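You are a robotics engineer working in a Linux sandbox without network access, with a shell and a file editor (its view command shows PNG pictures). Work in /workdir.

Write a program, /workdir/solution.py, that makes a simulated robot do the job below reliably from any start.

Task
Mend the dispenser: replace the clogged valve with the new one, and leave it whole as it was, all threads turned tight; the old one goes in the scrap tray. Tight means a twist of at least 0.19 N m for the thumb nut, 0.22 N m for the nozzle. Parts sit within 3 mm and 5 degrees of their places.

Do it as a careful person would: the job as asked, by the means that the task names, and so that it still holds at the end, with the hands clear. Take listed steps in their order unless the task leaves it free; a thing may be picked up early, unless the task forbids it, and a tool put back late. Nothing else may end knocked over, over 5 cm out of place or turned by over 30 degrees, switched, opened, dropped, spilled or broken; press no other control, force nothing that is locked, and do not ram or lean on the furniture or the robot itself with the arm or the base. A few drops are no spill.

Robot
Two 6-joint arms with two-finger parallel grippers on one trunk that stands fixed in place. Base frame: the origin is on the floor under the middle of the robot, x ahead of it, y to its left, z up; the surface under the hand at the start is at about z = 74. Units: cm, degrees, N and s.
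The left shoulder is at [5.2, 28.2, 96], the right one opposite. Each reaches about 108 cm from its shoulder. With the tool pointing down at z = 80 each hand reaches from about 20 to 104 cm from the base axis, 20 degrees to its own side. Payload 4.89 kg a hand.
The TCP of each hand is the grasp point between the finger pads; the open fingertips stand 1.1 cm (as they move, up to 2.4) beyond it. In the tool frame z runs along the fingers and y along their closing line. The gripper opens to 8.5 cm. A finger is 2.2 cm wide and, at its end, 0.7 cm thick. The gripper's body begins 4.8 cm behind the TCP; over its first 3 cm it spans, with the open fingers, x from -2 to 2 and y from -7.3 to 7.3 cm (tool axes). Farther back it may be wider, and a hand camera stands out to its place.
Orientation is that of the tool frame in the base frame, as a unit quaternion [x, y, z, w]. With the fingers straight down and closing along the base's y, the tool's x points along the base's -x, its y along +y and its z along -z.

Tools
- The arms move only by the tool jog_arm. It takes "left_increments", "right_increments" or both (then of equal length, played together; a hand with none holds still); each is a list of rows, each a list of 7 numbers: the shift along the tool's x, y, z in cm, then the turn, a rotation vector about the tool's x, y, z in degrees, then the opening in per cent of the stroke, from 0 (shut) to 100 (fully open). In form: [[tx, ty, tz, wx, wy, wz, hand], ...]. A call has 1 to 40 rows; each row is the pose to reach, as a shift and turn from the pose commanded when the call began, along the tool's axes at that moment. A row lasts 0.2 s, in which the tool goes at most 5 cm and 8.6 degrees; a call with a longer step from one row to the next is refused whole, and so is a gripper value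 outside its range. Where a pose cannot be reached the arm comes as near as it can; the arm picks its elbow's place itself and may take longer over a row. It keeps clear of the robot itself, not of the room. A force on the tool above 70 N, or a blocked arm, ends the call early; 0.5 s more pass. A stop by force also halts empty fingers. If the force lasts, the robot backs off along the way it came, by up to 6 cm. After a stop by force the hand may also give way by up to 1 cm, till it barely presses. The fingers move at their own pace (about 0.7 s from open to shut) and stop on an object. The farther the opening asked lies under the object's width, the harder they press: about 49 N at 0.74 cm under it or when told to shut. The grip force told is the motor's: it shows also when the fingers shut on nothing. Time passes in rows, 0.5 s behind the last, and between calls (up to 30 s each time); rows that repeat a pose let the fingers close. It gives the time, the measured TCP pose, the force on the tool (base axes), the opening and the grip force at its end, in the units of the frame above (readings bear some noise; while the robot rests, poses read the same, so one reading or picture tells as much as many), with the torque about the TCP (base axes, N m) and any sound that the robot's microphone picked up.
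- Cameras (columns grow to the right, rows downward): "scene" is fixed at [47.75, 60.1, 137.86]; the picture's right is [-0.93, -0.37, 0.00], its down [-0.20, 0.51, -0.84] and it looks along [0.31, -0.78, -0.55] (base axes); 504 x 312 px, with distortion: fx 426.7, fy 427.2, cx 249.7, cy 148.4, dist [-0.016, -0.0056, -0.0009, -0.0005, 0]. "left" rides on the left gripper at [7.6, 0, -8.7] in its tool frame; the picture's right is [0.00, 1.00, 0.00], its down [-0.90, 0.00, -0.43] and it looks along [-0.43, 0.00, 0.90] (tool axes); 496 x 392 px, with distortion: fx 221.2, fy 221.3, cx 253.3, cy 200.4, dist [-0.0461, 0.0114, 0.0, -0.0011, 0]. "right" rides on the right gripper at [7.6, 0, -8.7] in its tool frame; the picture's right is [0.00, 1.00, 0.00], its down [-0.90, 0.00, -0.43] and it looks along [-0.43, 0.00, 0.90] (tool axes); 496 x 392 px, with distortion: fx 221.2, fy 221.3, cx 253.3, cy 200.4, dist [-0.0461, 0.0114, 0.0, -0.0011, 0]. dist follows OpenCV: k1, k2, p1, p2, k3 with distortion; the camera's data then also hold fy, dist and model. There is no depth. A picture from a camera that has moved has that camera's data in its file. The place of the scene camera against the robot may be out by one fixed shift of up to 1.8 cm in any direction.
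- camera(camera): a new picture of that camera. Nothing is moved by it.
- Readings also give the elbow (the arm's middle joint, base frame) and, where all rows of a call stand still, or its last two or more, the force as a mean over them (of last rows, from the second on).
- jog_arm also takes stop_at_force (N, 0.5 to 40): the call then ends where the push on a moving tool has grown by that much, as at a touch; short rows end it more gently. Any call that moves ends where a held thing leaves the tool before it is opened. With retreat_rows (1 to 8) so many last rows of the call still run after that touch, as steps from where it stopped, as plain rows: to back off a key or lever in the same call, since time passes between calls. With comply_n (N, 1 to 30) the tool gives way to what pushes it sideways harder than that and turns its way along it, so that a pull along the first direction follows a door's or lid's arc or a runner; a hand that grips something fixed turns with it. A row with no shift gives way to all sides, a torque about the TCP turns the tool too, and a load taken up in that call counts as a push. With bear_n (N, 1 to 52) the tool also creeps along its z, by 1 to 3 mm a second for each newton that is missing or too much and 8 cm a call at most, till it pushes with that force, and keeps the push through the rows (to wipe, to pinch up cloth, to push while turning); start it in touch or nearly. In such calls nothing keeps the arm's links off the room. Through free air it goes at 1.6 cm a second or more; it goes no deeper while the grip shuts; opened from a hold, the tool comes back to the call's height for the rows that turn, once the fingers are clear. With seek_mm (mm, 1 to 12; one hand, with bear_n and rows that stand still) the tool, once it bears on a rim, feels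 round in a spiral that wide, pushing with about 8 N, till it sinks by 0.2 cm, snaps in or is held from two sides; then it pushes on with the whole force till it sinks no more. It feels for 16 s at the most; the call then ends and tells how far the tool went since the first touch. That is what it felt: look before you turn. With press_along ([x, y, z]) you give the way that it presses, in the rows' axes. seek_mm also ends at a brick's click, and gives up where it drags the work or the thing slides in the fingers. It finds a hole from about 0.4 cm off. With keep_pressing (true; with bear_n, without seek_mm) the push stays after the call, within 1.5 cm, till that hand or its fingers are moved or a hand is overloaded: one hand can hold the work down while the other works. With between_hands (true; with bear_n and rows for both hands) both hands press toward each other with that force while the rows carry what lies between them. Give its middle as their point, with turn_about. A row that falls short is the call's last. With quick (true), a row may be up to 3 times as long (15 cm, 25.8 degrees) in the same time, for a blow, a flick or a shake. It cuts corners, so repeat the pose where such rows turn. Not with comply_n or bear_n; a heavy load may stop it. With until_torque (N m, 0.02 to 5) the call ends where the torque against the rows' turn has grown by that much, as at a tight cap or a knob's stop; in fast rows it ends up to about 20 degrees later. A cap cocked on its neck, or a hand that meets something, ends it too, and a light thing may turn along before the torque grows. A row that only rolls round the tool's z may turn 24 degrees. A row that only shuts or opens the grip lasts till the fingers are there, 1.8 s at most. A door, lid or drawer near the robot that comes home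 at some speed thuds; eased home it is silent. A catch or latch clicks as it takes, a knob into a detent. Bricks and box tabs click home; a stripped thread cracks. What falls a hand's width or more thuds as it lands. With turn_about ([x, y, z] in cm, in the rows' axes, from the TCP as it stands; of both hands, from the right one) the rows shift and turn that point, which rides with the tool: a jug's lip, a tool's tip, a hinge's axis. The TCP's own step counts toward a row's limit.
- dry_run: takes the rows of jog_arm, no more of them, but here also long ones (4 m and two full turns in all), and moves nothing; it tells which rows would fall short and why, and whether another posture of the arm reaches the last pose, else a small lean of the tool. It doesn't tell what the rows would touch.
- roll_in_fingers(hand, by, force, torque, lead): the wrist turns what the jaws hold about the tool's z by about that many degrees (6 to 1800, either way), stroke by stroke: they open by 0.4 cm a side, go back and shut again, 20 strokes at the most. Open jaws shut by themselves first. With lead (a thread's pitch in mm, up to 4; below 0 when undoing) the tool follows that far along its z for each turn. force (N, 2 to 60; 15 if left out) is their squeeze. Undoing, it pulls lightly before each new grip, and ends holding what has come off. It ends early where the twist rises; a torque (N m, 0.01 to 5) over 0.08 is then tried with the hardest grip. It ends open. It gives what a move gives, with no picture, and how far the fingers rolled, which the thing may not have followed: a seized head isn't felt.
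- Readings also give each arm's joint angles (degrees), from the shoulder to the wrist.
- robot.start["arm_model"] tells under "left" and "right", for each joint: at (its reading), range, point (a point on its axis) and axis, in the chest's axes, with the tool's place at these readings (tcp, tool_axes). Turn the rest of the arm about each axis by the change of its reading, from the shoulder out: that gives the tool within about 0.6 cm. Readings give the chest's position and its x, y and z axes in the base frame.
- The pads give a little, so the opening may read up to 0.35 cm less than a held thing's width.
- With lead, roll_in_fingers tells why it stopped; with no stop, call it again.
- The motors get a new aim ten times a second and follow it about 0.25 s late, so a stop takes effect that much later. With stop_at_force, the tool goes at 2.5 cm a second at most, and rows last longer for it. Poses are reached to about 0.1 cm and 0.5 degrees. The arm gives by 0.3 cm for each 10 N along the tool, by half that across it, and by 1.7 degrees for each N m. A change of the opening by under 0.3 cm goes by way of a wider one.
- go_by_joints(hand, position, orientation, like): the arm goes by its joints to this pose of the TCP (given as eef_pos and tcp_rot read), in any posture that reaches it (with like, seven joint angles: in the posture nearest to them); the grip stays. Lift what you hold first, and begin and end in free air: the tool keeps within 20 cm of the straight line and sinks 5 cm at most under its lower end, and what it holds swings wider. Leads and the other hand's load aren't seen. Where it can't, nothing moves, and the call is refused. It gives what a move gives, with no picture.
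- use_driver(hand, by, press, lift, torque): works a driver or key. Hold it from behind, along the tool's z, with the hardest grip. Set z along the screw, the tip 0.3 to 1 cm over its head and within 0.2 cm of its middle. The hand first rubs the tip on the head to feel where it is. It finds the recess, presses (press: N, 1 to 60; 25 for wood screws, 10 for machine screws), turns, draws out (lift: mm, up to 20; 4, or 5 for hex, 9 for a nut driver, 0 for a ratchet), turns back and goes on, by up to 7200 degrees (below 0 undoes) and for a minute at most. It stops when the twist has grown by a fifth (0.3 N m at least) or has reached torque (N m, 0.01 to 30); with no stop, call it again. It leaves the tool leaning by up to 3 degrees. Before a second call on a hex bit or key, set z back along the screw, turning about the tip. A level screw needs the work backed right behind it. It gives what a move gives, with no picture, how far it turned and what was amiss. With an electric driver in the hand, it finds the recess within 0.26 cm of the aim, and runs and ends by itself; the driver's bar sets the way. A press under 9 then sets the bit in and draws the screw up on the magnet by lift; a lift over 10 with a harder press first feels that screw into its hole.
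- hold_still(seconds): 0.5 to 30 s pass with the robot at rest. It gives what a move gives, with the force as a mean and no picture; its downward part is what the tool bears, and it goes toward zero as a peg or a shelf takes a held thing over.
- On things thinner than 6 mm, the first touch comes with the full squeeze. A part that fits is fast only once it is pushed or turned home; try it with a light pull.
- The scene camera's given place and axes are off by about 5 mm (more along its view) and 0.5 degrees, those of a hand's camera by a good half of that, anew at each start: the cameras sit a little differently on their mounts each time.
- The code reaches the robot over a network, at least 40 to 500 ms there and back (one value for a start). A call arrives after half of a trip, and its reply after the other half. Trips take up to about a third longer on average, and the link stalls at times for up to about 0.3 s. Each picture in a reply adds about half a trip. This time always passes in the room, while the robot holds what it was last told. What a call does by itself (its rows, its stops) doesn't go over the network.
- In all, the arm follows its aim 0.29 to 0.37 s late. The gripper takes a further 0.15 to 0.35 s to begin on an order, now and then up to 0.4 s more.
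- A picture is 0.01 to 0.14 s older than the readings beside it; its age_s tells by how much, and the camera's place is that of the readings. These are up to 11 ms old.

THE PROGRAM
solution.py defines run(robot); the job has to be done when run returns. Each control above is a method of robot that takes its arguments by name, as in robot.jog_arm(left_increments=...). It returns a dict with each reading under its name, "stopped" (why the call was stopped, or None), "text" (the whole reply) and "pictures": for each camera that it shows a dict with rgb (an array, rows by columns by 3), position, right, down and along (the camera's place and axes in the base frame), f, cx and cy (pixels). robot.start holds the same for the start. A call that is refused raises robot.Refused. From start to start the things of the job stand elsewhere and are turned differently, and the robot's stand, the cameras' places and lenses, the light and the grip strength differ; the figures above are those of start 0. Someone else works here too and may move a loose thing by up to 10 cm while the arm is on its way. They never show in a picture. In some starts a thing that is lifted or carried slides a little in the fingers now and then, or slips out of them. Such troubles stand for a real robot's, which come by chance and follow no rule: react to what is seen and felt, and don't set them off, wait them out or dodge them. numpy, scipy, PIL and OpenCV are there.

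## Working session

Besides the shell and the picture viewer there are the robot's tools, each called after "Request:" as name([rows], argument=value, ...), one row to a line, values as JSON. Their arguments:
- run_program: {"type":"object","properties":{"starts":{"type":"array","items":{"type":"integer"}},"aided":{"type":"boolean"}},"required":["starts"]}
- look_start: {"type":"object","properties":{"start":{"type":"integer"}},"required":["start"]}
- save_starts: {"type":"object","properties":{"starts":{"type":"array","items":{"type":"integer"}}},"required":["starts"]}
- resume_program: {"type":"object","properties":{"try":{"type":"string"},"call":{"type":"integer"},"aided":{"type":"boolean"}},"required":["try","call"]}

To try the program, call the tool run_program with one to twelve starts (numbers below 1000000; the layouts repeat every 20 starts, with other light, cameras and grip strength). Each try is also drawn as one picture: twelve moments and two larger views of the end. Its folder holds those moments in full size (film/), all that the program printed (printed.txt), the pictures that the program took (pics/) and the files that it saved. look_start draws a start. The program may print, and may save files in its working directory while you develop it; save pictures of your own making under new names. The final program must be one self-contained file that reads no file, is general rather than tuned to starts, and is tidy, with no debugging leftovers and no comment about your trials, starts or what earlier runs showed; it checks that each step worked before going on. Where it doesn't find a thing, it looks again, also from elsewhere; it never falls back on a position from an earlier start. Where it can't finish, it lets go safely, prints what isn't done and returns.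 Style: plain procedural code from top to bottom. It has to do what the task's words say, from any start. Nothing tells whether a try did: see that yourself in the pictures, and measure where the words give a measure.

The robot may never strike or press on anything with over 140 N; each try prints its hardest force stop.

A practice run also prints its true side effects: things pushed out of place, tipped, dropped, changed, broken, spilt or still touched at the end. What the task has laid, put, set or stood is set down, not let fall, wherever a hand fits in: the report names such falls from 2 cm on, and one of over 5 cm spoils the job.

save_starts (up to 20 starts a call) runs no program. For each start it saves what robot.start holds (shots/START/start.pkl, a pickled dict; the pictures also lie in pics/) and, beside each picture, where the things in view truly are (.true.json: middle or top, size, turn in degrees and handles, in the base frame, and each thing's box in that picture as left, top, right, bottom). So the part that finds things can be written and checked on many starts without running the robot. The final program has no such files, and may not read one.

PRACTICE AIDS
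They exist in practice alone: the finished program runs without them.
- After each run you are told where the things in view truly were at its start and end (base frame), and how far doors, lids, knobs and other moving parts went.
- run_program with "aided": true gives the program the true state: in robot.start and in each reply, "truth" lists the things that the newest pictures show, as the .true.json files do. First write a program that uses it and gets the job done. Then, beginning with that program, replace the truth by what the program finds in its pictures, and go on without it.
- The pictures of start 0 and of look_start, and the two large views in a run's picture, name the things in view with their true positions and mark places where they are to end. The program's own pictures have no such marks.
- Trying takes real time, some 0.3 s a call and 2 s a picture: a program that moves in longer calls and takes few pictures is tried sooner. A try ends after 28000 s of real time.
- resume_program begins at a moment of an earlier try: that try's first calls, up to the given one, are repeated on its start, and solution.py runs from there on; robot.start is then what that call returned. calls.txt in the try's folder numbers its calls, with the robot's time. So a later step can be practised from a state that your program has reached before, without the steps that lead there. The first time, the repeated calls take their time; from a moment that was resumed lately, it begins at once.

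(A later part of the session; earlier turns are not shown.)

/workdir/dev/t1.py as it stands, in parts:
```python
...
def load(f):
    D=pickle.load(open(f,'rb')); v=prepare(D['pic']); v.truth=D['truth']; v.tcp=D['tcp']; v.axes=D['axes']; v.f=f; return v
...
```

View /tmp/m.png

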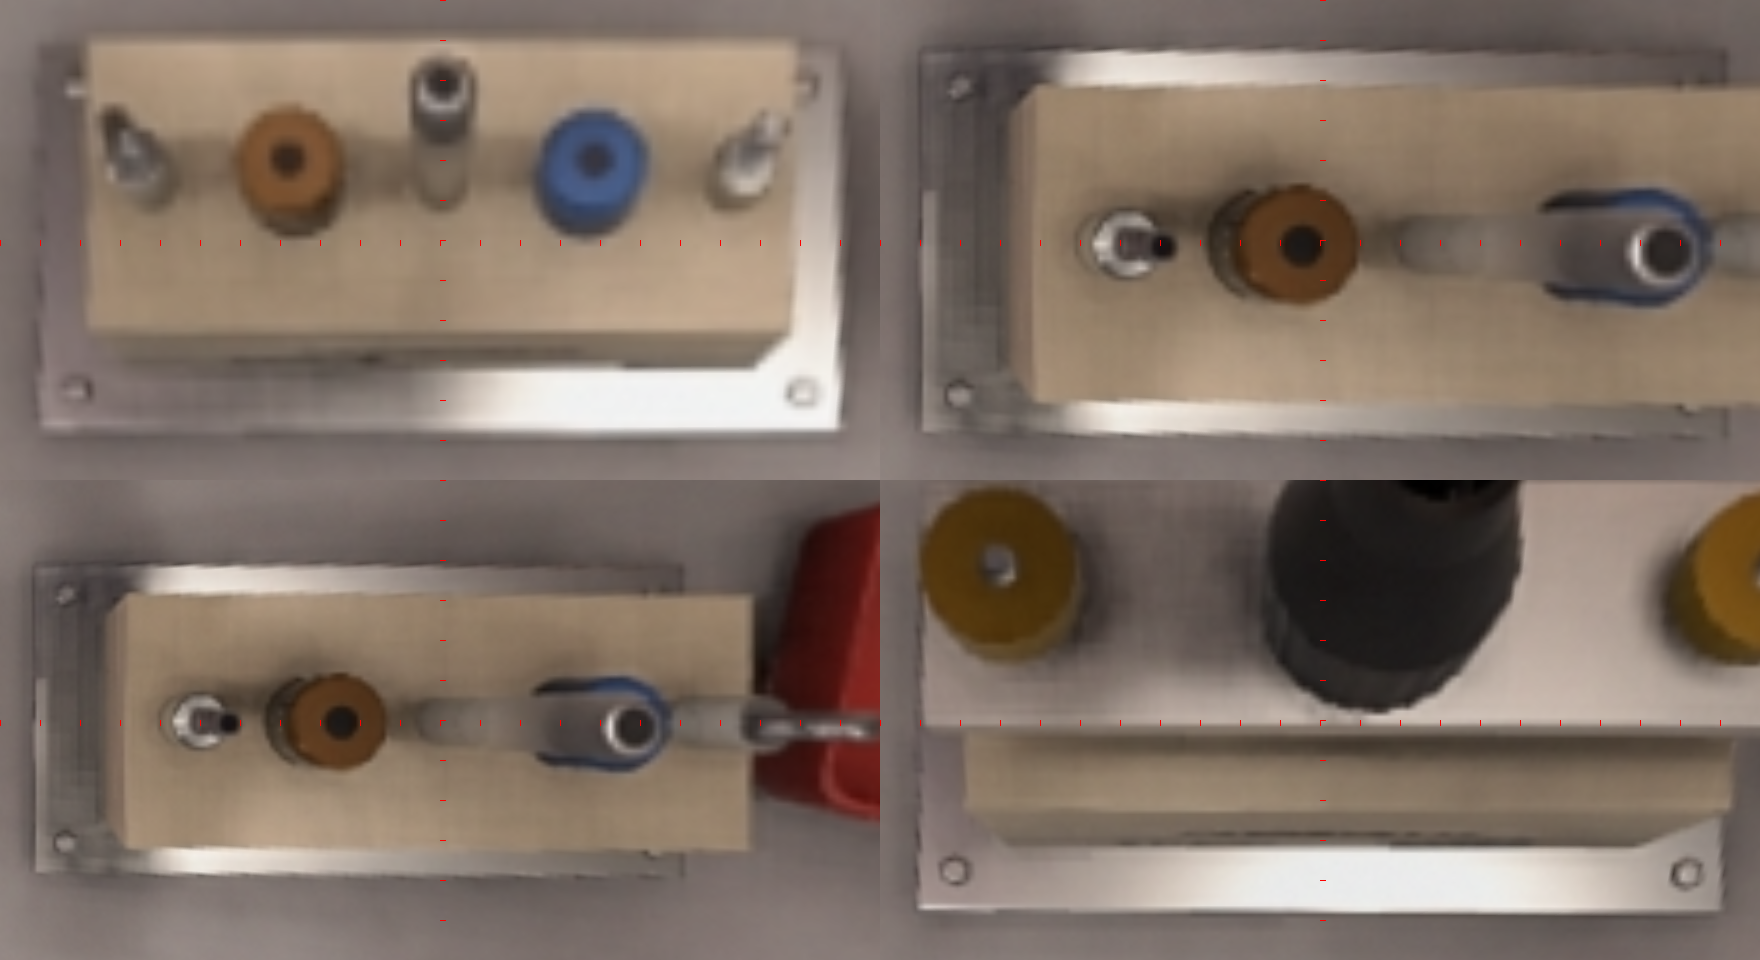

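```bash
cd /workdir; ls; ls dev; wc -l dev/*.py; cat dev/a2.py
```

```text
dev
pics
runs
shots
solution.py
start0
a1.py
a2.py
base.py
col.py
e1.py
e10.py
e11.py
e2.py
e3.py
e4.py
e5.py
e6.py
e7.py
e8.py
e9.py
lg.sh
mont.py
mounts.pkl
ov.py
pk.py
slides.py
t1.py
t2.py
t3.py
t4.py
vis.py
  218 dev/a1.py
  238 dev/a2.py
  102 dev/base.py
   22 dev/col.py
   22 dev/e1.py
    9 dev/e10.py
   14 dev/e11.py
    9 dev/e2.py
   12 dev/e3.py
   26 dev/e4.py
   19 dev/e5.py
   18 dev/e6.py
   15 dev/e7.py
   23 dev/e8.py
   18 dev/e9.py
    9 dev/mont.py
   27 dev/ov.py
   12 dev/pk.py
   12 dev/slides.py
   33 dev/t1.py
   15 dev/t2.py
   24 dev/t3.py
   25 dev/t4.py
  139 dev/vis.py
 1061 total
import pickle
from types import SimpleNamespace
import cv2
import numpy as np
from scipy.spatial.transform import Rotation
np.set_printoptions(suppress=True)
DOWN = np.diag([-1.0, 1.0, -1.0])
arm = SimpleNamespace(n=0, held=None, pics=[], last={})
def log(*a):
    with open('log.txt','a') as f: print(*a,file=f)
PARTS = {
 'nozzle': dict(w=4.0,h=5.8,hold=2.6,seat=8.4,top=12.4,lead=.15,tight=.36),
 'diffuser': dict(w=2.8,h=1.9,hold=2.6,seat=8.4,top=12.4),
 'thumb nut': dict(w=2.6,h=1.5,hold=2.7,seat=8.4,top=10.3,lead=.1,tight=.30),
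 'clamp plate': dict(w=4.4,h=.8,hold=2.3,seat=7.6,top=12.4),
 'clogged valve': dict(w=2.2,h=4.2,hold=4.85,seat=3.4,top=5.6),
 'new valve': dict(w=2.2,h=4.2,hold=4.85,seat=3.4,top=5.6)}
T=74.0; HIGH=93.0
class Lost(Exception): pass
def turned(yaw, lean=0.0):
    return Rotation.from_euler('ZY', [yaw, lean], degrees=True).as_matrix() @ DOWN
def tcp(): return np.array(arm.now['left_eef_pos'],float)
def axes(): return Rotation.from_quat(arm.now['left_tcp_rot']).as_matrix()
def at(p,z): return np.array([p[0],p[1],z],float)
def note(r,tag):
    arm.n+=1; arm.now=r
    extra=[l for l in r['text'].split('\n') if not l.startswith(('left_','right_','t:','chest','left joints','right joints','stopped'))]
    s=''
    if arm.held:
        c=[t for t in r['truth'] if t['name']==arm.held]
        if c:
            t=min(c,key=lambda t:np.linalg.norm(np.array(t['centre'])-tcp()))
            s='INHAND %s %s tilt %s yaw %.0f'%(arm.held,(axes().T@(np.array(t['centre'])-tcp())).round(2),t['tilt'],(t['yaw']-arm.yaw+180)%360-180)
    log(arm.n,tag,r['t'],tcp(),'y%.0f'%arm.yaw,'e',(tcp()-arm.pos).round(2),'F',r['left_wrist_force'],'Tz',r['left_ft_torque'][2],'g',r['left_finger_gap'],r['left_finger_force'],(r['stopped'] or '')[:75],extra or '',s)
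    for t in r['truth']:
        if t['name'] in ('new valve','scrap tray','leaflet'):
            c=np.array(t['centre'])
            if t['name'] in arm.last and arm.held!=t['name'] and np.linalg.norm(c-arm.last[t['name']])>.8: log('   MOVED',t['name'],arm.last[t['name']],c,t['yaw'],t['tilt'])
            arm.last[t['name']]=c
def play(path,tag='',**options):
    rows=[]; prev=np.zeros(3)
    for pos,yaw,lean,gap in path:
        w=Rotation.from_matrix(arm.rot.T@turned(yaw,lean)).as_rotvec(degrees=True)
        a=np.linalg.norm(w)
        if a>1e-6:
            w=min((w*(1+k*360/a) for k in (-1,0,1)),key=lambda v:np.linalg.norm(v-prev))
        prev=w
        rows.append([*map(float,arm.rot.T@(pos-arm.pos)),*map(float,w),float(np.clip(gap/8.5*100,0,100))])
    p0=arm.pos
    r=arm.robot.jog_arm(left_increments=rows,**options)
    arm.pos,arm.yaw,arm.lean,arm.gap=path[-1]; arm.pos=np.array(arm.pos,float); arm.rot=turned(arm.yaw,arm.lean)
    arm.now=r
    if 'out of reach' in r['text']:
        arm.pos=tcp(); arm.rot=axes(); arm.lean=float(np.degrees(np.arcsin(axes()[2,0])))
        y=np.degrees(np.arctan2(-axes()[0,1],axes()[1,1])); arm.yaw=y+360*round((arm.yaw-y)/360)
    elif r['stopped'] or 'bear_n' in options:
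        d=arm.pos-p0
        if np.linalg.norm(d)>.3 and 'bear_n' not in options: arm.pos=p0+d*np.dot(tcp()-p0,d)/np.dot(d,d)
        elif 'bear_n' in options: arm.pos=tcp()
        else: arm.pos[2]=tcp()[2]
        y=np.degrees(np.arctan2(-axes()[0,1],axes()[1,1])); j=r['left_joint angles']
        y+=360*round((j[6]-j[0]-y)/360)
        if abs(y-arm.yaw)>1: arm.yaw=y; arm.rot=turned(arm.yaw,arm.lean)
    note(r,tag)
    if arm.held and ('left the tool' in (r['stopped'] or '') or r['left_finger_gap']<PARTS[arm.held]['w']-.5): raise Lost
    return r
def move(pos=None,yaw=None,lean=None,gap=None,speed=3.0,rest=0,tag='move',free=True,**options):
    pos=arm.pos.copy() if pos is None else np.array(pos,float)
    yaw=arm.yaw if yaw is None else yaw; lean=arm.lean if lean is None else lean; gap=arm.gap if gap is None else gap
    d=pos-arm.pos; pure=abs(lean)<.1 and abs(arm.lean)<.1
    if pure and abs(yaw-arm.yaw)>60 and np.linalg.norm(d)>.3: move(yaw=yaw,gap=gap); d=pos-arm.pos
    pure=pure and np.linalg.norm(d)<=.3
    n=max(np.linalg.norm(d)/speed,np.hypot(yaw-arm.yaw,lean-arm.lean)/(22 if pure else 7.5))
    if options: s=np.linspace(0,1,int(np.ceil(max(n,1)))+1)[1:]
    else:
        w=np.r_[.35,.7,np.ones(int(max(0,np.ceil(n-2.2)))),.7,.35,.1]; s=np.cumsum(w)/w.sum()
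    path=[(arm.pos+d*k,arm.yaw+(yaw-arm.yaw)*k,arm.lean+(lean-arm.lean)*k,gap) for k in s]
    r=play(path+path[-1:]*rest,tag,**options)
    if free and not r['stopped'] and np.linalg.norm(r['left_wrist_force'])<3:
        arm.pos=arm.pos+.3*(tcp()-arm.pos)
        w=Rotation.from_matrix(axes()@arm.rot.T).as_rotvec()
        arm.rot=Rotation.from_rotvec(w*(1 if np.linalg.norm(w)>.012 else .4)).as_matrix()@arm.rot
    return r
def fingers(gap,tag='fingers'): return play([(arm.pos,arm.yaw,arm.lean,gap)]*3,tag)
def press(pos,force=4,tag='press'): return move(pos,speed=.3,stop_at_force=force,tag=tag)['stopped'] is not None
def look(tag):
    r=arm.robot.camera(camera='left'); arm.n+=1
    p=r['pictures']['left']
    pickle.dump(dict(pic=p,truth=r['truth'],tcp=tcp(),axes=axes(),gap=arm.now['left_finger_gap'],held=arm.held,tag=tag),open('s%03d_%s.pkl'%(arm.n,tag.replace(' ','')),'wb'))
    arm.truth=r['truth']; return p
def true(name,near,loose=False):
    c=[t for t in arm.truth if t['name']==name and not (loose and t['centre'][2]>80)]
    return min(c,key=lambda t:np.hypot(*(np.array(t['centre'])[:2]-near[:2])))
def j1(): return arm.now['left_joint angles'][0]
def stroke(name,way,z,squeeze,**options):
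    P=PARTS[name]; o=P['w']+1; c=max(0,P['w']-squeeze)
    a,b=-166*way-j1(),166*way-j1()
    p=at(arm.pos,z); n=int(max(1,np.ceil(abs(a-arm.yaw)/23)))
    path=[(arm.pos,arm.yaw,0,o)]*2+[(arm.pos+(p-arm.pos)*k,arm.yaw+(a-arm.yaw)*k,0,o) for k in np.linspace(0,1,n+1)[1:]]+[(p,a,0,o)]*2+[(p,a,0,c)]*2
    play(path,'regrip')
    return play([(p+[0,0,way*k*P['lead']*332/360],a+(b-a)*k,0,c) for k in np.linspace(0,1,16)[1:]],'stroke',**options)
def is_free():
    p=arm.pos.copy(); z=tcp()[2]
    r=play([(p+[0,0,.15],arm.yaw,0,arm.gap)]+[(p+[0,0,.3],arm.yaw,0,arm.gap)]*4,'pull')
    return r['left_wrist_force'][2]>-3 and tcp()[2]-z>.15
def posture(xy,yaw=0):
    v=np.array(xy[:2])-[6,42]; rho=np.linalg.norm(v)
    if rho<87: return yaw,0.
    return float(np.degrees(np.arctan2(v[1],v[0]))),float(-np.degrees(np.arcsin(np.clip((rho-87)/24,0,.7))))
def travel(p,yaw,lean=0.,gap=None):
    if abs(arm.lean)>.1 and abs(yaw-arm.yaw)>30:
        v=arm.pos[:2]-[6,42]; move(at([6,42]+v*min(1,84/np.linalg.norm(v)),arm.pos[2]),lean=lean if arm.held else 0)
    if abs(lean)>.1 and abs(yaw-arm.yaw)>30: move(yaw=yaw)
    move(p,yaw=yaw,lean=lean,gap=gap)
def unscrew(name,xy,z=None):
    P=PARTS[name]; z=T+P['seat']+P['hold'] if z is None else z; z0=T+P['seat']+P['hold']
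    travel(at(xy,HIGH),0,gap=8.5); look('on '+name); move(at(xy,z+3.5),yaw=-166-j1(),gap=P['w']+1.4); press(at(xy,z))
    for k in range(12):
        stroke(name,1,min(z+k*P['lead']*.92,z0+.55),9 if k==0 else .8)
        if is_free(): return
def lift(name):
    P=PARTS[name]; arm.held=name; arm.upright=arm.lean; fingers(0)
    move(at(arm.pos,max(arm.pos[2]+1.5,T+P['top']+P['hold']+.5 if arm.pos[2]>81 else 0)),speed=.4,tag='lift',free=False,stop_at_force=8); move(at(arm.pos,HIGH),tag='lift'); look('held '+name)
def set_down(name,xy,yaw=0,floor=0):
    P=PARTS[name]; travel(at(xy,HIGH),yaw,arm.upright); look('carry '+name); move(at(xy,T+floor+P['hold']+1.5)); press(at(xy,T+floor+P['hold']-1),3)
    arm.held=None; fingers(P['w']+1.6); move(at(xy,HIGH)); fingers(8.5); look('laid '+name); log('   LAID',true(name,xy))
def fetch(name,xy):
    P=PARTS[name]
    for k in range(4):
        yaw,lean=posture(xy)
        travel(at(xy,HIGH),yaw,lean,8.5); look('find '+name); t=true(name,xy)
        if np.hypot(*(np.array(t['centre'])[:2]-xy[:2]))>.6: log('   MOVED',name,xy,t)
        xy=np.array(t['centre'][:2]); yaw,lean=posture(xy); z=t['centre'][2]-P['h']/2
        if 8<t['tilt']<172: log('   TOPPLED',t); raise SystemExit
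        if name=='clamp plate': yaw=(t['yaw']+180)%180-180+0.0; yaw=yaw if yaw>-170 else yaw+180
        travel(at(xy,z+P['hold']+5),yaw,lean,P['w']+2); look('near '+name); t=true(name,xy)
        if np.hypot(*(np.array(t['centre'])[:2]-xy[:2]))>.3: log('   MOVED',name,xy,t); xy=np.array(t['centre'][:2]); move(at(arm.pos,HIGH)); continue
        move(at(xy,z+P['hold']+1.5))
        if press(at(xy,z+P['hold'])): log('   BUMP'); move(at(xy,HIGH)); continue
        r=fingers(0)
        if abs(r['left_finger_gap']-P['w'])<.35: lift(name); return
        log('   MISSED'); fingers(P['w']+2); move(at(xy,HIGH))
    raise SystemExit
def insert(name,xy,yaw,stop):
    P=PARTS[name]; z0=T+P['top']+P['hold']; z1=T+P['seat']+P['hold']+stop
    travel(at(xy,HIGH),yaw,arm.upright); look('over '+name); move(at(xy,z0+1.2)); look('above '+name)
    for k in range(4):
        press(at(xy,z1-1),5,'insert')
        if tcp()[2]<z1+.45: return
        log('   BLOCKED',name,tcp()[2]-z1); look('blocked '+name)
        play([(arm.pos,arm.yaw,arm.lean,arm.gap)]*2,'seek',bear_n=6,seek_mm=4); xy=tcp()[:2]
        if tcp()[2]<z1+.45: return
    log('   FAILED insert'); raise SystemExit
def leave(name):
    arm.held=None; fingers(PARTS[name]['w']+1.2); move(at(arm.pos,HIGH),speed=2); fingers(8.5); look('fitted '+name); log('   FITTED',true(name,arm.pos))
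def screw(name,xy):
    P=PARTS[name]; insert(name,xy,166-j1(),.6 if name=='thumb nut' else .35)
    p=at(xy,arm.pos[2]-.1); a=arm.yaw
    play([(p-[0,0,k*P['lead']*.92],a-332*k,0,0) for k in np.linspace(0,1,16)[1:]],'first',until_torque=.15)
    if is_free(): log('   NOT ENGAGED')
    arm.held=None
    z=T+P['seat']+P['hold']
    for k in range(9):
        r=stroke(name,-1,z+.15,.6,until_torque=.1)
        log('      ',true_now(name))
        if r['stopped']: break
    if name=='thumb nut' and xy[1]>arm.D[1]:
        r=arm.robot.roll_in_fingers(hand='left',by=90,torque=P['tight'],lead=P['lead']*10,force=25); note(r,'roll'); arm.pos=tcp(); arm.rot=axes(); j=r['left_joint angles']; arm.yaw=j[6]-j[0]; arm.gap=P['w']+1
        log('      ',true_now(name))
    else:
        fingers(P['w']+1); move(yaw=0,free=False); log('      ',true_now(name))
        fingers(0)
        for k in range(3):
            p=arm.pos; a=arm.yaw
            play([(p,a-1.5*k,0,0) for k in range(1,21)],'tighten',until_torque=P['tight']); log('      ',true_now(name))
            r=arm.robot.hold_still(seconds=.6); note(r,'still')
            if r['left_ft_torque'][2]>P['tight']*.8: break
    leave(name)
def true_now(name):
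    arm.truth=arm.now['truth']; t=true(name,arm.pos); return t['centre'],t['yaw'],t['tilt']
def lost(name):
    p=tcp(); log('   LOST',name); arm.held=None; note(arm.robot.hold_still(seconds=1),'still'); look('lost '+name); log('   LIES',true(name,p))
    fingers(max(arm.gap,PARTS[name]['w']+1.5)); move(at(arm.pos,HIGH+5)); fingers(8.5); look('lost '+name); travel(at(arm.D+[-3,0],110),0); look('lost '+name)
    c=[t for t in arm.truth if t['name']==name]; log('   LIES',c)
    if not c: raise SystemExit
    return np.array(true(name,p)['centre'])
def run(robot):
    arm.robot=robot; arm.now=robot.start; arm.pos=tcp(); arm.rot=axes(); arm.yaw=arm.lean=0.; arm.gap=8.5; arm.spot={}; arm.truth=robot.start['truth']
    d=DOWN.T@(np.array([42,-58,115])-robot.start['right_eef_pos'])
    note(robot.jog_arm(right_increments=[[*map(float,d*k),0,0,0,100] for k in np.linspace(0,1,14)[1:]]),'right')
    move([60,8,112]); look('survey')
    D=arm.D=np.array(true('nozzle',arm.pos)['centre'][:2]); V=np.array(true('new valve',arm.pos)['centre'][:2])
    move(at(D,104)); look('disp')
    move(at(D+[0,3],94)); look('disp'); move(yaw=-90); look('disp'); move(yaw=-180); look('disp'); move(yaw=90); look('disp'); move(yaw=0)
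    spots=[D+[-14,y] for y in (-14,-7,0,7,14,21,-21)]; spots=[s for s in spots if np.linalg.norm(s-V)>8.5]
    L,R=D+[0,6.4],D+[0,-6.4]
    def take(name,xy,yaw=0,z=None):
        P=PARTS[name]
        if 'lead' in P: unscrew(name,xy,z)
        else:
            travel(at(xy,HIGH),yaw,gap=8.5); look('on '+name); move(at(xy,T+P['top']+P['hold']+1),gap=P['w']+1.4); press(at(xy,T+P['seat']+P['hold'])); fingers(0)
        lift(name)
    def job(name,home,src,yaw,then):
        P=PARTS[name]; z=None
        for k in range(4):
            try:
                if src is None: take(name,home,yaw,z)
                else: fetch(name,src)
                return then()
            except Lost:
                c=lost(name)
                if np.linalg.norm(c[:2]-home)<.5 and c[2]>78: src=None; z=c[2]-P['h']/2+P['hold']
                else: src=c[:2]
        raise SystemExit
    try:
        for name,home,spot in (('nozzle',D,spots[0]),('diffuser',D,spots[1]),('thumb nut',L,spots[2]),('thumb nut',R,spots[3])):
            job(name,home,None,0,lambda:set_down(name,spot))
        pp=D+[-13,-27]
        tray=np.array(true('scrap tray',D)['centre'][:2])
        if np.linalg.norm(tray-pp)<14: pp=D+[-18,-27]
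        job('clamp plate',D,None,-90,lambda:set_down('clamp plate',pp,-90))
        move(at(D+[-3,0],110),yaw=0); look('survey')
        def scrap():
            tray=np.array(true('scrap tray',D)['centre'][:2])
            for k in range(2):
                v=tray-[6,42]; rho=np.linalg.norm(v); yaw=np.degrees(np.arctan2(v[1],v[0])); lean=-np.degrees(np.arcsin(np.clip((rho-88)/24,0,.7)))
                move(yaw=yaw); move(at(tray,HIGH),lean=lean); look('tray'); tray=np.array(true('scrap tray',D)['centre'][:2])
            xy=tray-v/rho*3*np.sin(np.radians(-lean))
            move(at(xy,T+6.7)); press(at(xy,T+3),3); arm.held=None; fingers(4); move(at(xy,HIGH)); fingers(8.5); look('scrapped'); log('   SCRAP',true('clogged valve',xy),tray); move(at(D,HIGH),lean=0)
        job('clogged valve',D+[0,3.2],None,-90,scrap)
        def on(name,xy,yaw):
            if 'lead' in PARTS[name]: screw(name,xy)
            else: insert(name,xy,yaw,0); leave(name)
        for name,src,home,yaw in (('new valve',V,D+[0,3.2],-90),('clamp plate',pp,D,-90),('thumb nut',spots[3],L,0),('thumb nut',spots[2],R,0),('diffuser',spots[1],D,0),('nozzle',spots[0],D,0)):
            job(name,home,src,yaw,lambda:on(name,home,yaw))
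        move(at(D+[-3,0],110),yaw=0); look('survey')
        print('done')
    except SystemExit: print('gave up')
```

```bash
cd /workdir; cat dev/vis.py; cat dev/t1.py; cat dev/ov.py; cat dev/pk.py; cat dev/lg.sh
```

```text
from types import SimpleNamespace
import cv2
import numpy as np
from scipy.optimize import least_squares
from scipy.spatial.transform import Rotation

job = SimpleNamespace(table=74.0, mount=np.zeros(6), shift=np.zeros(3), cast=None)
OPEN_ROWS = 232

def round_outline(profile, bores=(), stripes=()):
    """Edges of a turned part: rows of point, tangent, two face normals, fewest and most faces seen, length."""
    profile = np.array([(0, profile[0][1]), *profile, (0, profile[-1][1])], float)
    profile[:, 1] -= profile[-1, 1] / 2
    steps = np.diff(profile, axis=0)
    normals = steps[:, ::-1] * [1, -1] / np.linalg.norm(steps, axis=1)[:, None]
    rows = []
    def spin(pair, angle):
        return [pair[0] * np.cos(angle), pair[0] * np.sin(angle), pair[1]]
    def circle(point, n1, n2, fewest):
        count = max(12, int(point[0] * 16))
        for a in np.arange(count) * 2 * np.pi / count:
            rows.append([*spin(point, a), -np.sin(a), np.cos(a), 0, *spin(n1, a), *spin(n2, a), fewest, 2, 2 * np.pi * point[0] / count])
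    for k in range(1, len(profile) - 1):
        convex = steps[k - 1, 0] * steps[k, 1] > steps[k - 1, 1] * steps[k, 0]
        circle(profile[k], normals[k - 1], normals[k], 1 if convex else 2)
    for r, end in bores:
        circle((r, profile[end, 1]), normals[end], normals[end], 2)
    for r, h in stripes:
        circle((r, h + profile[0, 1]), (1, 0), (1, 0), 2)
    for k in np.flatnonzero(steps[:, 1] > 0):
        length = np.linalg.norm(steps[k])
        count = int(np.ceil(length / 0.7))
        for a in np.arange(20) * np.pi / 10:
            for s in (np.arange(count) + 0.5) / count:
                rows.append([*spin(profile[k] + s * steps[k], a), *spin(steps[k] / length, a), *spin(normals[k], a - np.pi / 20), *spin(normals[k], a + np.pi / 20), 1, 1, length / count])
    return np.array(rows, np.float32)

def plate_outline(size, holes):
    half, rows = np.array(size) / 2, []
    for along, across in ((0, 1), (1, 0)):
        count = int(size[along] / 0.7)
        for side in (-1, 1):
            for up in (-1, 1):
                for s in (np.arange(count) + 0.5) / count * 2 - 1:
                    e = np.eye(3)
                    rows.append([*(half * (s * e[along] + side * e[across] + up * e[2])), *e[along], *(side * e[across]), *(up * e[2]), 1, 2, 0.3])
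    for x, r in holes:
        for a in np.arange(16) * np.pi / 8:
            rows.append([x + r * np.cos(a), r * np.sin(a), half[2], -np.sin(a), np.cos(a), 0, 0, 0, 1, 0, 0, 1, 2, 2, 2 * r * np.pi / 8])
    return np.array(rows, np.float32)

PROFILE = {
 'nut': ([(.7, 0), (.7, .55), (1.28, .55), (1.28, 1.5)], [(.3, -1), (.3, 0)], []),
 'diffuser': ([(1.4, 0), (1.4, .8), (.95, 1.9)], [(.68, -1), (.68, 0)], []),
 'nozzle': ([(1.97, 0), (1.97, 2.0), (1.25, 5.8)], [(1., -1), (1.6, 0)], []),
 'valve': ([(1.1, 0), (1.1, 4.2)], [(.45, -1)], []),
}
OUTLINE = {k: round_outline(*v) for k, v in PROFILE.items()}
OUTLINE['plate'] = plate_outline((16, 4.4, .8), [(-6.4, .35), (0, .68), (6.4, .35)])

def prepare(picture):
    light = np.log(picture['rgb'].astype(np.float32) + 15)
    if job.cast is None:
        job.cast = np.median(light[20:OPEN_ROWS, 120:380].reshape(-1, 3), axis=0)
    red, green, blue = np.moveaxis(light - job.cast, 2, 0)
    colour = np.dstack([(red + green + blue) / 3, red - green, green - blue])
    smooth = cv2.GaussianBlur(colour, (0, 0), 0.6)
    gx, gy = cv2.Scharr(smooth, -1, 1, 0) / 32, cv2.Scharr(smooth, -1, 0, 1) / 32
    strength = np.sqrt((gx * gx + gy * gy).sum(2)) + 1e-6
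    scale = strength * (cv2.GaussianBlur(strength, (0, 0), 2.5) + 0.015)
    edges = np.dstack([(gx * gx - gy * gy).sum(2) / scale, (2 * gx * gy).sum(2) / scale])
    edges[OPEN_ROWS:] = 0
    return SimpleNamespace(picture=picture, colour=colour, strength=strength, edges=edges)

def camera_pose(view, mount=None):
    p = view.picture
    mount = job.mount if mount is None else mount
    frame = np.column_stack([p['right'], p['down'], p['along']])
    return p['position'] - job.shift + frame @ mount[:3], frame @ Rotation.from_rotvec(mount[3:]).as_matrix()

def to_pixels(view, q):
    p = view.picture
    k1, k2, p1, p2, k3 = map(float, p.get('dist', np.zeros(5)))
    depth = np.maximum(q[..., 2], 0.1)
    x, y = np.clip(q[..., 0] / depth, -2, 2), np.clip(q[..., 1] / depth, -2, 2)
    rr = x * x + y * y
    bend = 1 + rr * (k1 + rr * (k2 + rr * k3))
    u = p['f'] * (x * bend + 2 * p1 * x * y + p2 * (rr + 2 * x * x)) + p['cx']
    v = p.get('fy', p['f']) * (y * bend + p1 * (rr + 2 * y * y) + 2 * p2 * x * y) + p['cy']
    return u, v

def project(view, points, mount=None):
    origin, frame = camera_pose(view, mount)
    return to_pixels(view, (points - origin) @ frame)

def sample(image, u, v):
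    return cv2.remap(image, np.atleast_2d(u).astype(np.float32), np.atleast_2d(v).astype(np.float32), cv2.INTER_LINEAR)

def attitude(poses):
    return Rotation.from_euler('ZY', poses[..., 3:5], degrees=True).as_matrix()

def seen_edges(view, name, poses):
    rows = OUTLINE[name]
    origin, frame = camera_pose(view)
    turn = attitude(poses)
    eye = np.einsum('pij,pi->pj', turn, origin - poses[:, :3]).astype(np.float32)
    faces = sum((eye @ rows[:, k:k + 3].T > (rows[:, :3] * rows[:, k:k + 3]).sum(1)).astype(np.int8) for k in (6, 9))
    seen = (faces >= rows[:, 12]) & (faces <= rows[:, 13])
    if name == 'nut':
        under = rows[:, 2] < -.21
        s = (-.2 - rows[under, 2]) / (eye[:, 2:] - rows[under, 2] + 1e-6)
        cross = rows[under, :2] + s[..., None] * (eye[:, None, :2] - rows[under, :2])
        seen[:, under] &= (s < 0) | (np.linalg.norm(cross, axis=2) > 1.3)
    to_camera = (turn.transpose(0, 2, 1) @ frame).astype(np.float32)
    q = (rows[:, :3] - eye[:, None]) @ to_camera
    t = rows[:, 3:6] @ to_camera
    u, v = to_pixels(view, q)
    du, dv = t[..., 0] - t[..., 2] * q[..., 0] / q[..., 2], t[..., 1] - t[..., 2] * q[..., 1] / q[..., 2]
    return u, v, du, dv, seen * rows[:, 14]

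def edge_match(views, name, poses):
    total = length = 0
    for view in views:
        u, v, du, dv, weight = seen_edges(view, name, poses)
        size = np.sqrt(du * du + dv * dv) + 1e-6
        found = sample(view.edges, u, v)
        total = total + (weight * (found[..., 0] * (dv * dv - du * du) - found[..., 1] * 2 * du * dv) / size).sum(1)
        length = length + (weight * size).sum(1)
    return total, length

def climb(score, seeds, spread, rounds=7, tries=160):
    rng = np.random.default_rng(0)
    best = np.atleast_2d(np.array(seeds, float))
    for k in range(rounds):
        poses = best[rng.integers(len(best), size=tries * (3 if k == 0 else 1))]
        poses = np.vstack([best, poses + rng.normal(size=poses.shape) * spread * 0.55 ** k])
        values = score(poses)
        best = poses[np.argsort(-values)[:max(1, 8 - k)]]
    return best[0], float(values.max())
import sys,pickle,glob,time; sys.path.insert(0,'dev')
from vis import *
import vis
np.set_printoptions(suppress=True,precision=3,linewidth=200)
def load(f):
    D=pickle.load(open(f,'rb')); v=prepare(D['pic']); v.truth=D['truth']; v.tcp=D['tcp']; v.axes=D['axes']; v.f=f; return v
def mean(views,name):
    def f(p):
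        t,l=edge_match(views,name,p); return t/l
    return f
def calib(d,verbose=True):
    job.cast=None; job.mount=np.zeros(6)
    views=[load(f) for f in sorted(glob.glob(d+'/s0[01]*disp.pkl'))]
    A=np.vstack([np.hstack([v.axes,np.eye(3)[:,:2]]) for v in views]); b=np.concatenate([v.picture['position']-v.tcp for v in views])
    job.shift=np.r_[np.linalg.lstsq(A,b,rcond=None)[0][3:],0]
    D=np.array([t for t in views[0].truth if t['name']=='nozzle'][0]['centre'])
    for it in range(2):
        obs=[]
        for v in views:
            for s in (1,-1):
                p,val=climb(mean([v],'nut'),[D[0],D[1]+6.4*s,83.15,0,0],np.array([.4,.4,0,0,0]))
                top=p[:3]+[0,0,.75]; uv=np.array(project(v,top))
                if val>.9 and uv[1]<215: obs.append((v,s,uv,val))
        def res(x):
            return np.concatenate([np.array(project(v,np.array([x[6]-s*6.4*np.sin(x[8]),x[7]+s*6.4*np.cos(x[8]),83.9]),x[:6]))-uv for v,s,uv,val in obs]+[x[:3]/.3*.2,x[3:6]/.006*.2])
        r=least_squares(res,np.r_[job.mount,D[:2],0],loss='soft_l1',f_scale=.3); job.mount=r.x[:6]
    if verbose: print(d[-7:],r.x[:3],np.degrees(r.x[3:6]),'D err',r.x[6:8]-D[:2],'yaw %.2f'%np.degrees(r.x[8]),'res %.2f max %.2f'%(r.fun[:-6].std(),np.abs(r.fun[:-6]).max()),'val',np.array([o[3] for o in obs]).round(1))
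    return r.x
if __name__=='__main__':
    M={}
    for d in sorted(glob.glob('runs/014_start*')):
        t=time.time(); M[d]=(calib(d),job.cast,job.shift)
    print(time.time()-t); pickle.dump(M,open('dev/mounts.pkl','wb'))
import sys,pickle,glob; sys.path.insert(0,'dev')
from t1 import *
def overlay(v,name,pose,half=30,sc=5,draw=True):
    u,w,du,dv,wt=seen_edges(v,name,np.array([pose],float)); c=np.array(project(v,np.array(pose[:3],float))).round().astype(int)
    im=cv2.copyMakeBorder(v.picture['rgb'][...,::-1],200,200,200,200,0)[np.clip(c[1],0,392)+200-half:np.clip(c[1],0,392)+200+half,np.clip(c[0],0,496)+200-half:np.clip(c[0],0,496)+200+half]
    im=cv2.resize(im,None,fx=sc,fy=sc,interpolation=cv2.INTER_CUBIC)
    if draw:
      for a,b,k in zip(u[0],w[0],wt[0]):
        if k>0: cv2.circle(im,(int(((a-c[0]+half+.5)*sc-.5)*16),int(((b-c[1]+half+.5)*sc-.5)*16)),16,(255,0,255),-1,cv2.LINE_AA,4)
    return np.ascontiguousarray(im[::-1,::-1])
def sheet(ims,cols,out='/tmp/m.png'):
    ims=list(ims)
    while len(ims)%cols: ims.append(ims[0]*0)
    cv2.imwrite(out,np.vstack([np.hstack(ims[i:i+cols]) for i in range(0,len(ims),cols)]))
NAMES={'thumb nut':'nut','diffuser':'diffuser','nozzle':'nozzle','new valve':'valve','clamp plate':'plate'}
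def use(d):
    M=pickle.load(open('dev/mounts.pkl','rb'))[d]; job.mount,job.cast,job.shift=M[0][:6],M[1],M[2]
if __name__=='__main__':
    M=pickle.load(open('dev/mounts.pkl','rb')); ims=[]
    for d in ('runs/014_start12','runs/014_start1'):
        use(d)
        for kind in ('near','held'):
          for tn,n in NAMES.items():
            v=load(sorted(glob.glob(d+'/*'+kind+tn.replace(' ','')+'.pkl'))[0]); t=min((t for t in v.truth if t['name']==tn),key=lambda t:np.linalg.norm(t['centre']-v.tcp))
            h=36 if n in('nut','valve','diffuser') else 60 if n=='nozzle' else 90
            ims.append(overlay(v,n,[*t['centre'],t['yaw'],0],h,360//(2*h)))
    sheet(ims,5)
# usage: pk.py out cols scale [crop=x0,y0,x1,y1] files...   (pictures turned 180 deg)
import sys,pickle,cv2,numpy as np
out,cols,sc=sys.argv[1],int(sys.argv[2]),float(sys.argv[3]); fs=sys.argv[4:]; crop=None
if fs[0].startswith('crop='): crop=list(map(int,fs[0][5:].split(','))); fs=fs[1:]
ims=[]
for f in fs:
    i=pickle.load(open(f,'rb'))['pic']['rgb'][::-1,::-1,::-1]
    if crop: i=i[crop[1]:crop[3],crop[0]:crop[2]]
    i=cv2.resize(np.ascontiguousarray(i),None,fx=sc,fy=sc,interpolation=cv2.INTER_CUBIC)
    cv2.putText(i,f.split('/')[-2].split('start')[-1]+' '+f.split('/')[-1][:-4],(3,14),0,0.45,(0,255,255),1); ims.append(i)
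while len(ims)%cols: ims.append(ims[0]*0)
cv2.imwrite(out,np.vstack([np.hstack(ims[i:i+cols]) for i in range(0,len(ims),cols)]))
#!/bin/bash
# usage: lg.sh runprefix pattern width
for d in /workdir/runs/$1*; do echo == $(basename $d); grep -E "$2" $d/log.txt | sed -E "s/'size': \[[^]]*\], //g; s/, 'foot_top_z[^}]*//g; s/stopped in row/row/; s/\(left hand\)//; s/the force on the tool changed by[a-z ;]*/FORCE /; s/the torque grew[a-z ;]*/TORQUE /; s/'(name|centre)': //g; s/ +/ /g" | cut -c1-${3:-200}; done
```

```bash
cd /workdir; ls runs/014_start1 | head -100 | tr '\n' ' '; echo; ls runs | tr '\n' ' '; echo; ls shots | tr '\n' ' '; cat shots/0/pics/*left.true.json 2>/dev/null | head -c 2500; ls shots/0 shots/0/pics; cat dev/e11.py; python3 - <<'E'
import pickle
s=pickle.load(open('/workdir/shots/0/start.pkl','rb'))
print(s.keys())
E
```

```text
calls.txt film film.png log.txt pics printed.txt s003_survey.pkl s005_disp.pkl s007_disp.pkl s009_disp.pkl s011_disp.pkl s013_disp.pkl s016_onnozzle.pkl s032_heldnozzle.pkl s035_carrynozzle.pkl s041_laidnozzle.pkl s043_ondiffuser.pkl s050_helddiffuser.pkl s052_carrydiffuser.pkl s058_laiddiffuser.pkl s060_onthumbnut.pkl s088_heldthumbnut.pkl s091_carrythumbnut.pkl s097_laidthumbnut.pkl s099_onthumbnut.pkl s127_heldthumbnut.pkl s130_carrythumbnut.pkl s136_laidthumbnut.pkl s139_onclampplate.pkl s146_heldclampplate.pkl s148_carryclampplate.pkl s154_laidclampplate.pkl s157_survey.pkl s160_oncloggedvalve.pkl s167_heldcloggedvalve.pkl s170_tray.pkl s173_tray.pkl s179_scrapped.pkl s182_findnewvalve.pkl s184_nearnewvalve.pkl s191_heldnewvalve.pkl s194_overnewvalve.pkl s196_abovenewvalve.pkl s201_fittednewvalve.pkl s204_findclampplate.pkl s207_nearclampplate.pkl s214_heldclampplate.pkl s216_overclampplate.pkl s218_aboveclampplate.pkl s223_fittedclampplate.pkl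 s226_findthumbnut.pkl s228_nearthumbnut.pkl s235_heldthumbnut.pkl s238_overthumbnut.pkl s240_abovethumbnut.pkl s260_fittedthumbnut.pkl s262_findthumbnut.pkl s264_nearthumbnut.pkl s271_heldthumbnut.pkl s274_overthumbnut.pkl s276_abovethumbnut.pkl s304_fittedthumbnut.pkl s306_finddiffuser.pkl s308_neardiffuser.pkl s315_helddiffuser.pkl s317_overdiffuser.pkl s319_abovediffuser.pkl s321_blockeddiffuser.pkl s326_fitteddiffuser.pkl s328_findnozzle.pkl s330_nearnozzle.pkl s337_heldnozzle.pkl s340_overnozzle.pkl s342_abovenozzle.pkl s362_fittednozzle.pkl s364_survey.pkl solution.py 
002_start15 003_start15 004_start15 005_start15 005_start16 005_start3 005_start5 006_start15 007_start15 008_start15 009_start15 010_start15 011_start15 012_start0 012_start7 013_start0 013_start7 014_start0 014_start1 014_start10 014_start11 014_start12 014_start13 014_start2 014_start4 014_start6 014_start7 014_start8 014_start9 015_start1 016_start4 017_start0 017_start6 
0 1 10 11 12 13 14 15 16 17 18 19 2 3 4 5 6 7 8 9 {"time_s": 0.0, "things": [{"name": "new valve", "centre": [93.3, 17.1, 76.1], "size": [2.2, 2.2, 4.2], "yaw": 40.0, "tilt": 0, "foot_top_z": [74.0, 78.2], "box": [216, 274, 225, 291]}, {"name": "clamp plate", "centre": [73.0, 0.0, 82.0], "size": [16.0, 4.4, 0.8], "yaw": -90.0, "tilt": 0, "foot_top_z": [81.6, 82.4], "box": [88, 221, 169, 242]}, {"name": "thumb nut", "centre": [73.0, 6.4, 83.1], "size": [2.6, 2.6, 1.5], "yaw": -90.0, "tilt": 0, "foot_top_z": [82.4, 83.9], "box": [150, 229, 164, 241]}, {"name": "thumb nut", "centre": [73.0, -6.4, 83.1], "size": [2.6, 2.6, 1.5], "yaw": -90.0, "tilt": 0, "foot_top_z": [82.4, 83.9], "box": [87, 228, 104, 242]}, {"name": "nozzle", "centre": [73.0, 0.0, 85.3], "size": [4.0, 4.0, 5.8], "yaw": -90.0, "tilt": 0, "foot_top_z": [82.4, 88.2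], "box": [107, 224, 138, 255]}, {"name": "scrap", "top": [82.8, -15.6, 74.4], "size": [10.4, 8.4], "yaw": -55.0}, {"name": "brown plug", "centre": [63.0, -43.1, 74.9], "size": [1.8, 1.8, 4.4], "yaw": 0.0, "tilt": 90, "foot_top_z": [74.0, 75.8]}, {"name": "red plug", "centre": [69.5, -43.1, 74.9], "size": [1.8, 1.8, 4.4], "yaw": 0.0, "tilt": 90, "foot_top_z": [74.0, 75.8]}, {"name": "green plug", "centre": [56.5, -43.1, 74.9], "size": [1.8, 1.8, 4.4], "yaw": 0.0, "tilt": 90, "foot_top_z": [74.0, 75.8]}, {"name": "yellow plug", "centre": [76.0, -43.1, 74.9], "size": [1.8, 1.8, 4.4], "yaw": 0.0, "tilt": 90, "foot_top_z": [74.0, 75.8]}, {"name": "scrap tray", "centre": [82.8, -15.6, 75.4], "size": [11.0, 9.0, 2.8], "yaw": -55.0, "tilt": 0, "foot_top_z": [74.0, 76.8], "box": [62, 228, 115, 271]}]}shots/0:
pics
start.pkl

shots/0/pics:
000_left.json
000_left.png
000_left.true.json
000_right.json
000_right.png
000_right.true.json
000_scene.json
000_scene.png
000_scene.true.json
import numpy as np
from scipy.spatial.transform import Rotation
def yaw(r):
    a=Rotation.from_quat(r['left_tcp_rot']).as_matrix(); return np.degrees(np.arctan2(-a[0,1],a[1,1]))
def run(robot):
    r=robot.start; p=np.array(r['left_eef_pos']); cmd=0; y0=yaw(r); j0=r['left_joint angles'][6]
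    name='nozzle' if r['left_finger_gap']>3.3 else 'thumb nut'
    def show(r):
        tz=[r['left_ft_torque'][2]]; s=r['text']
        for k in range(5): q=robot.hold_still(seconds=.5); tz.append(q['left_ft_torque'][2]); s+=q['text']
        t=min((t for t in q['truth'] if t['name']==name),key=lambda t:np.linalg.norm(np.array(t['centre'])-p))
        print('cmd %.1f tool %.1f j7 %.1f part %s'%(cmd,y0-yaw(q),j0-q['left_joint angles'][6],t['yaw']),tz,'mean %.2f'%np.mean(tz),q['left_finger_gap'],[l for l in s.split('\n') if 'heard' in l] or '')
    for step in [2]*14+[4]*6+[-3]*10:
        cmd+=step; show(robot.jog_arm(left_increments=[[0,0,0,0,0,step/2,0],[0,0,0,0,0,step,0],[0,0,0,0,0,step,0]]))
dict_keys(['stopped', 'text', 't', 'left_eef_pos', 'left_tcp_rot', 'left_wrist_force', 'left_ft_torque', 'left_finger_gap', 'left_finger_force', 'left_joint angles', 'left_elbow', 'right_eef_pos', 'right_tcp_rot', 'right_wrist_force', 'right_ft_torque', 'right_finger_gap', 'right_finger_force', 'right_joint angles', 'right_elbow', 'chest position', 'chest axes', 'pictures', 'arm_model'])
```

```bash
cd /workdir; python3 dev/pk.py /tmp/m.png 4 0.9 $(for d in runs/014_start*; do ls $d/*survey.pkl | head -1; done)
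```

```text
(no output)
```

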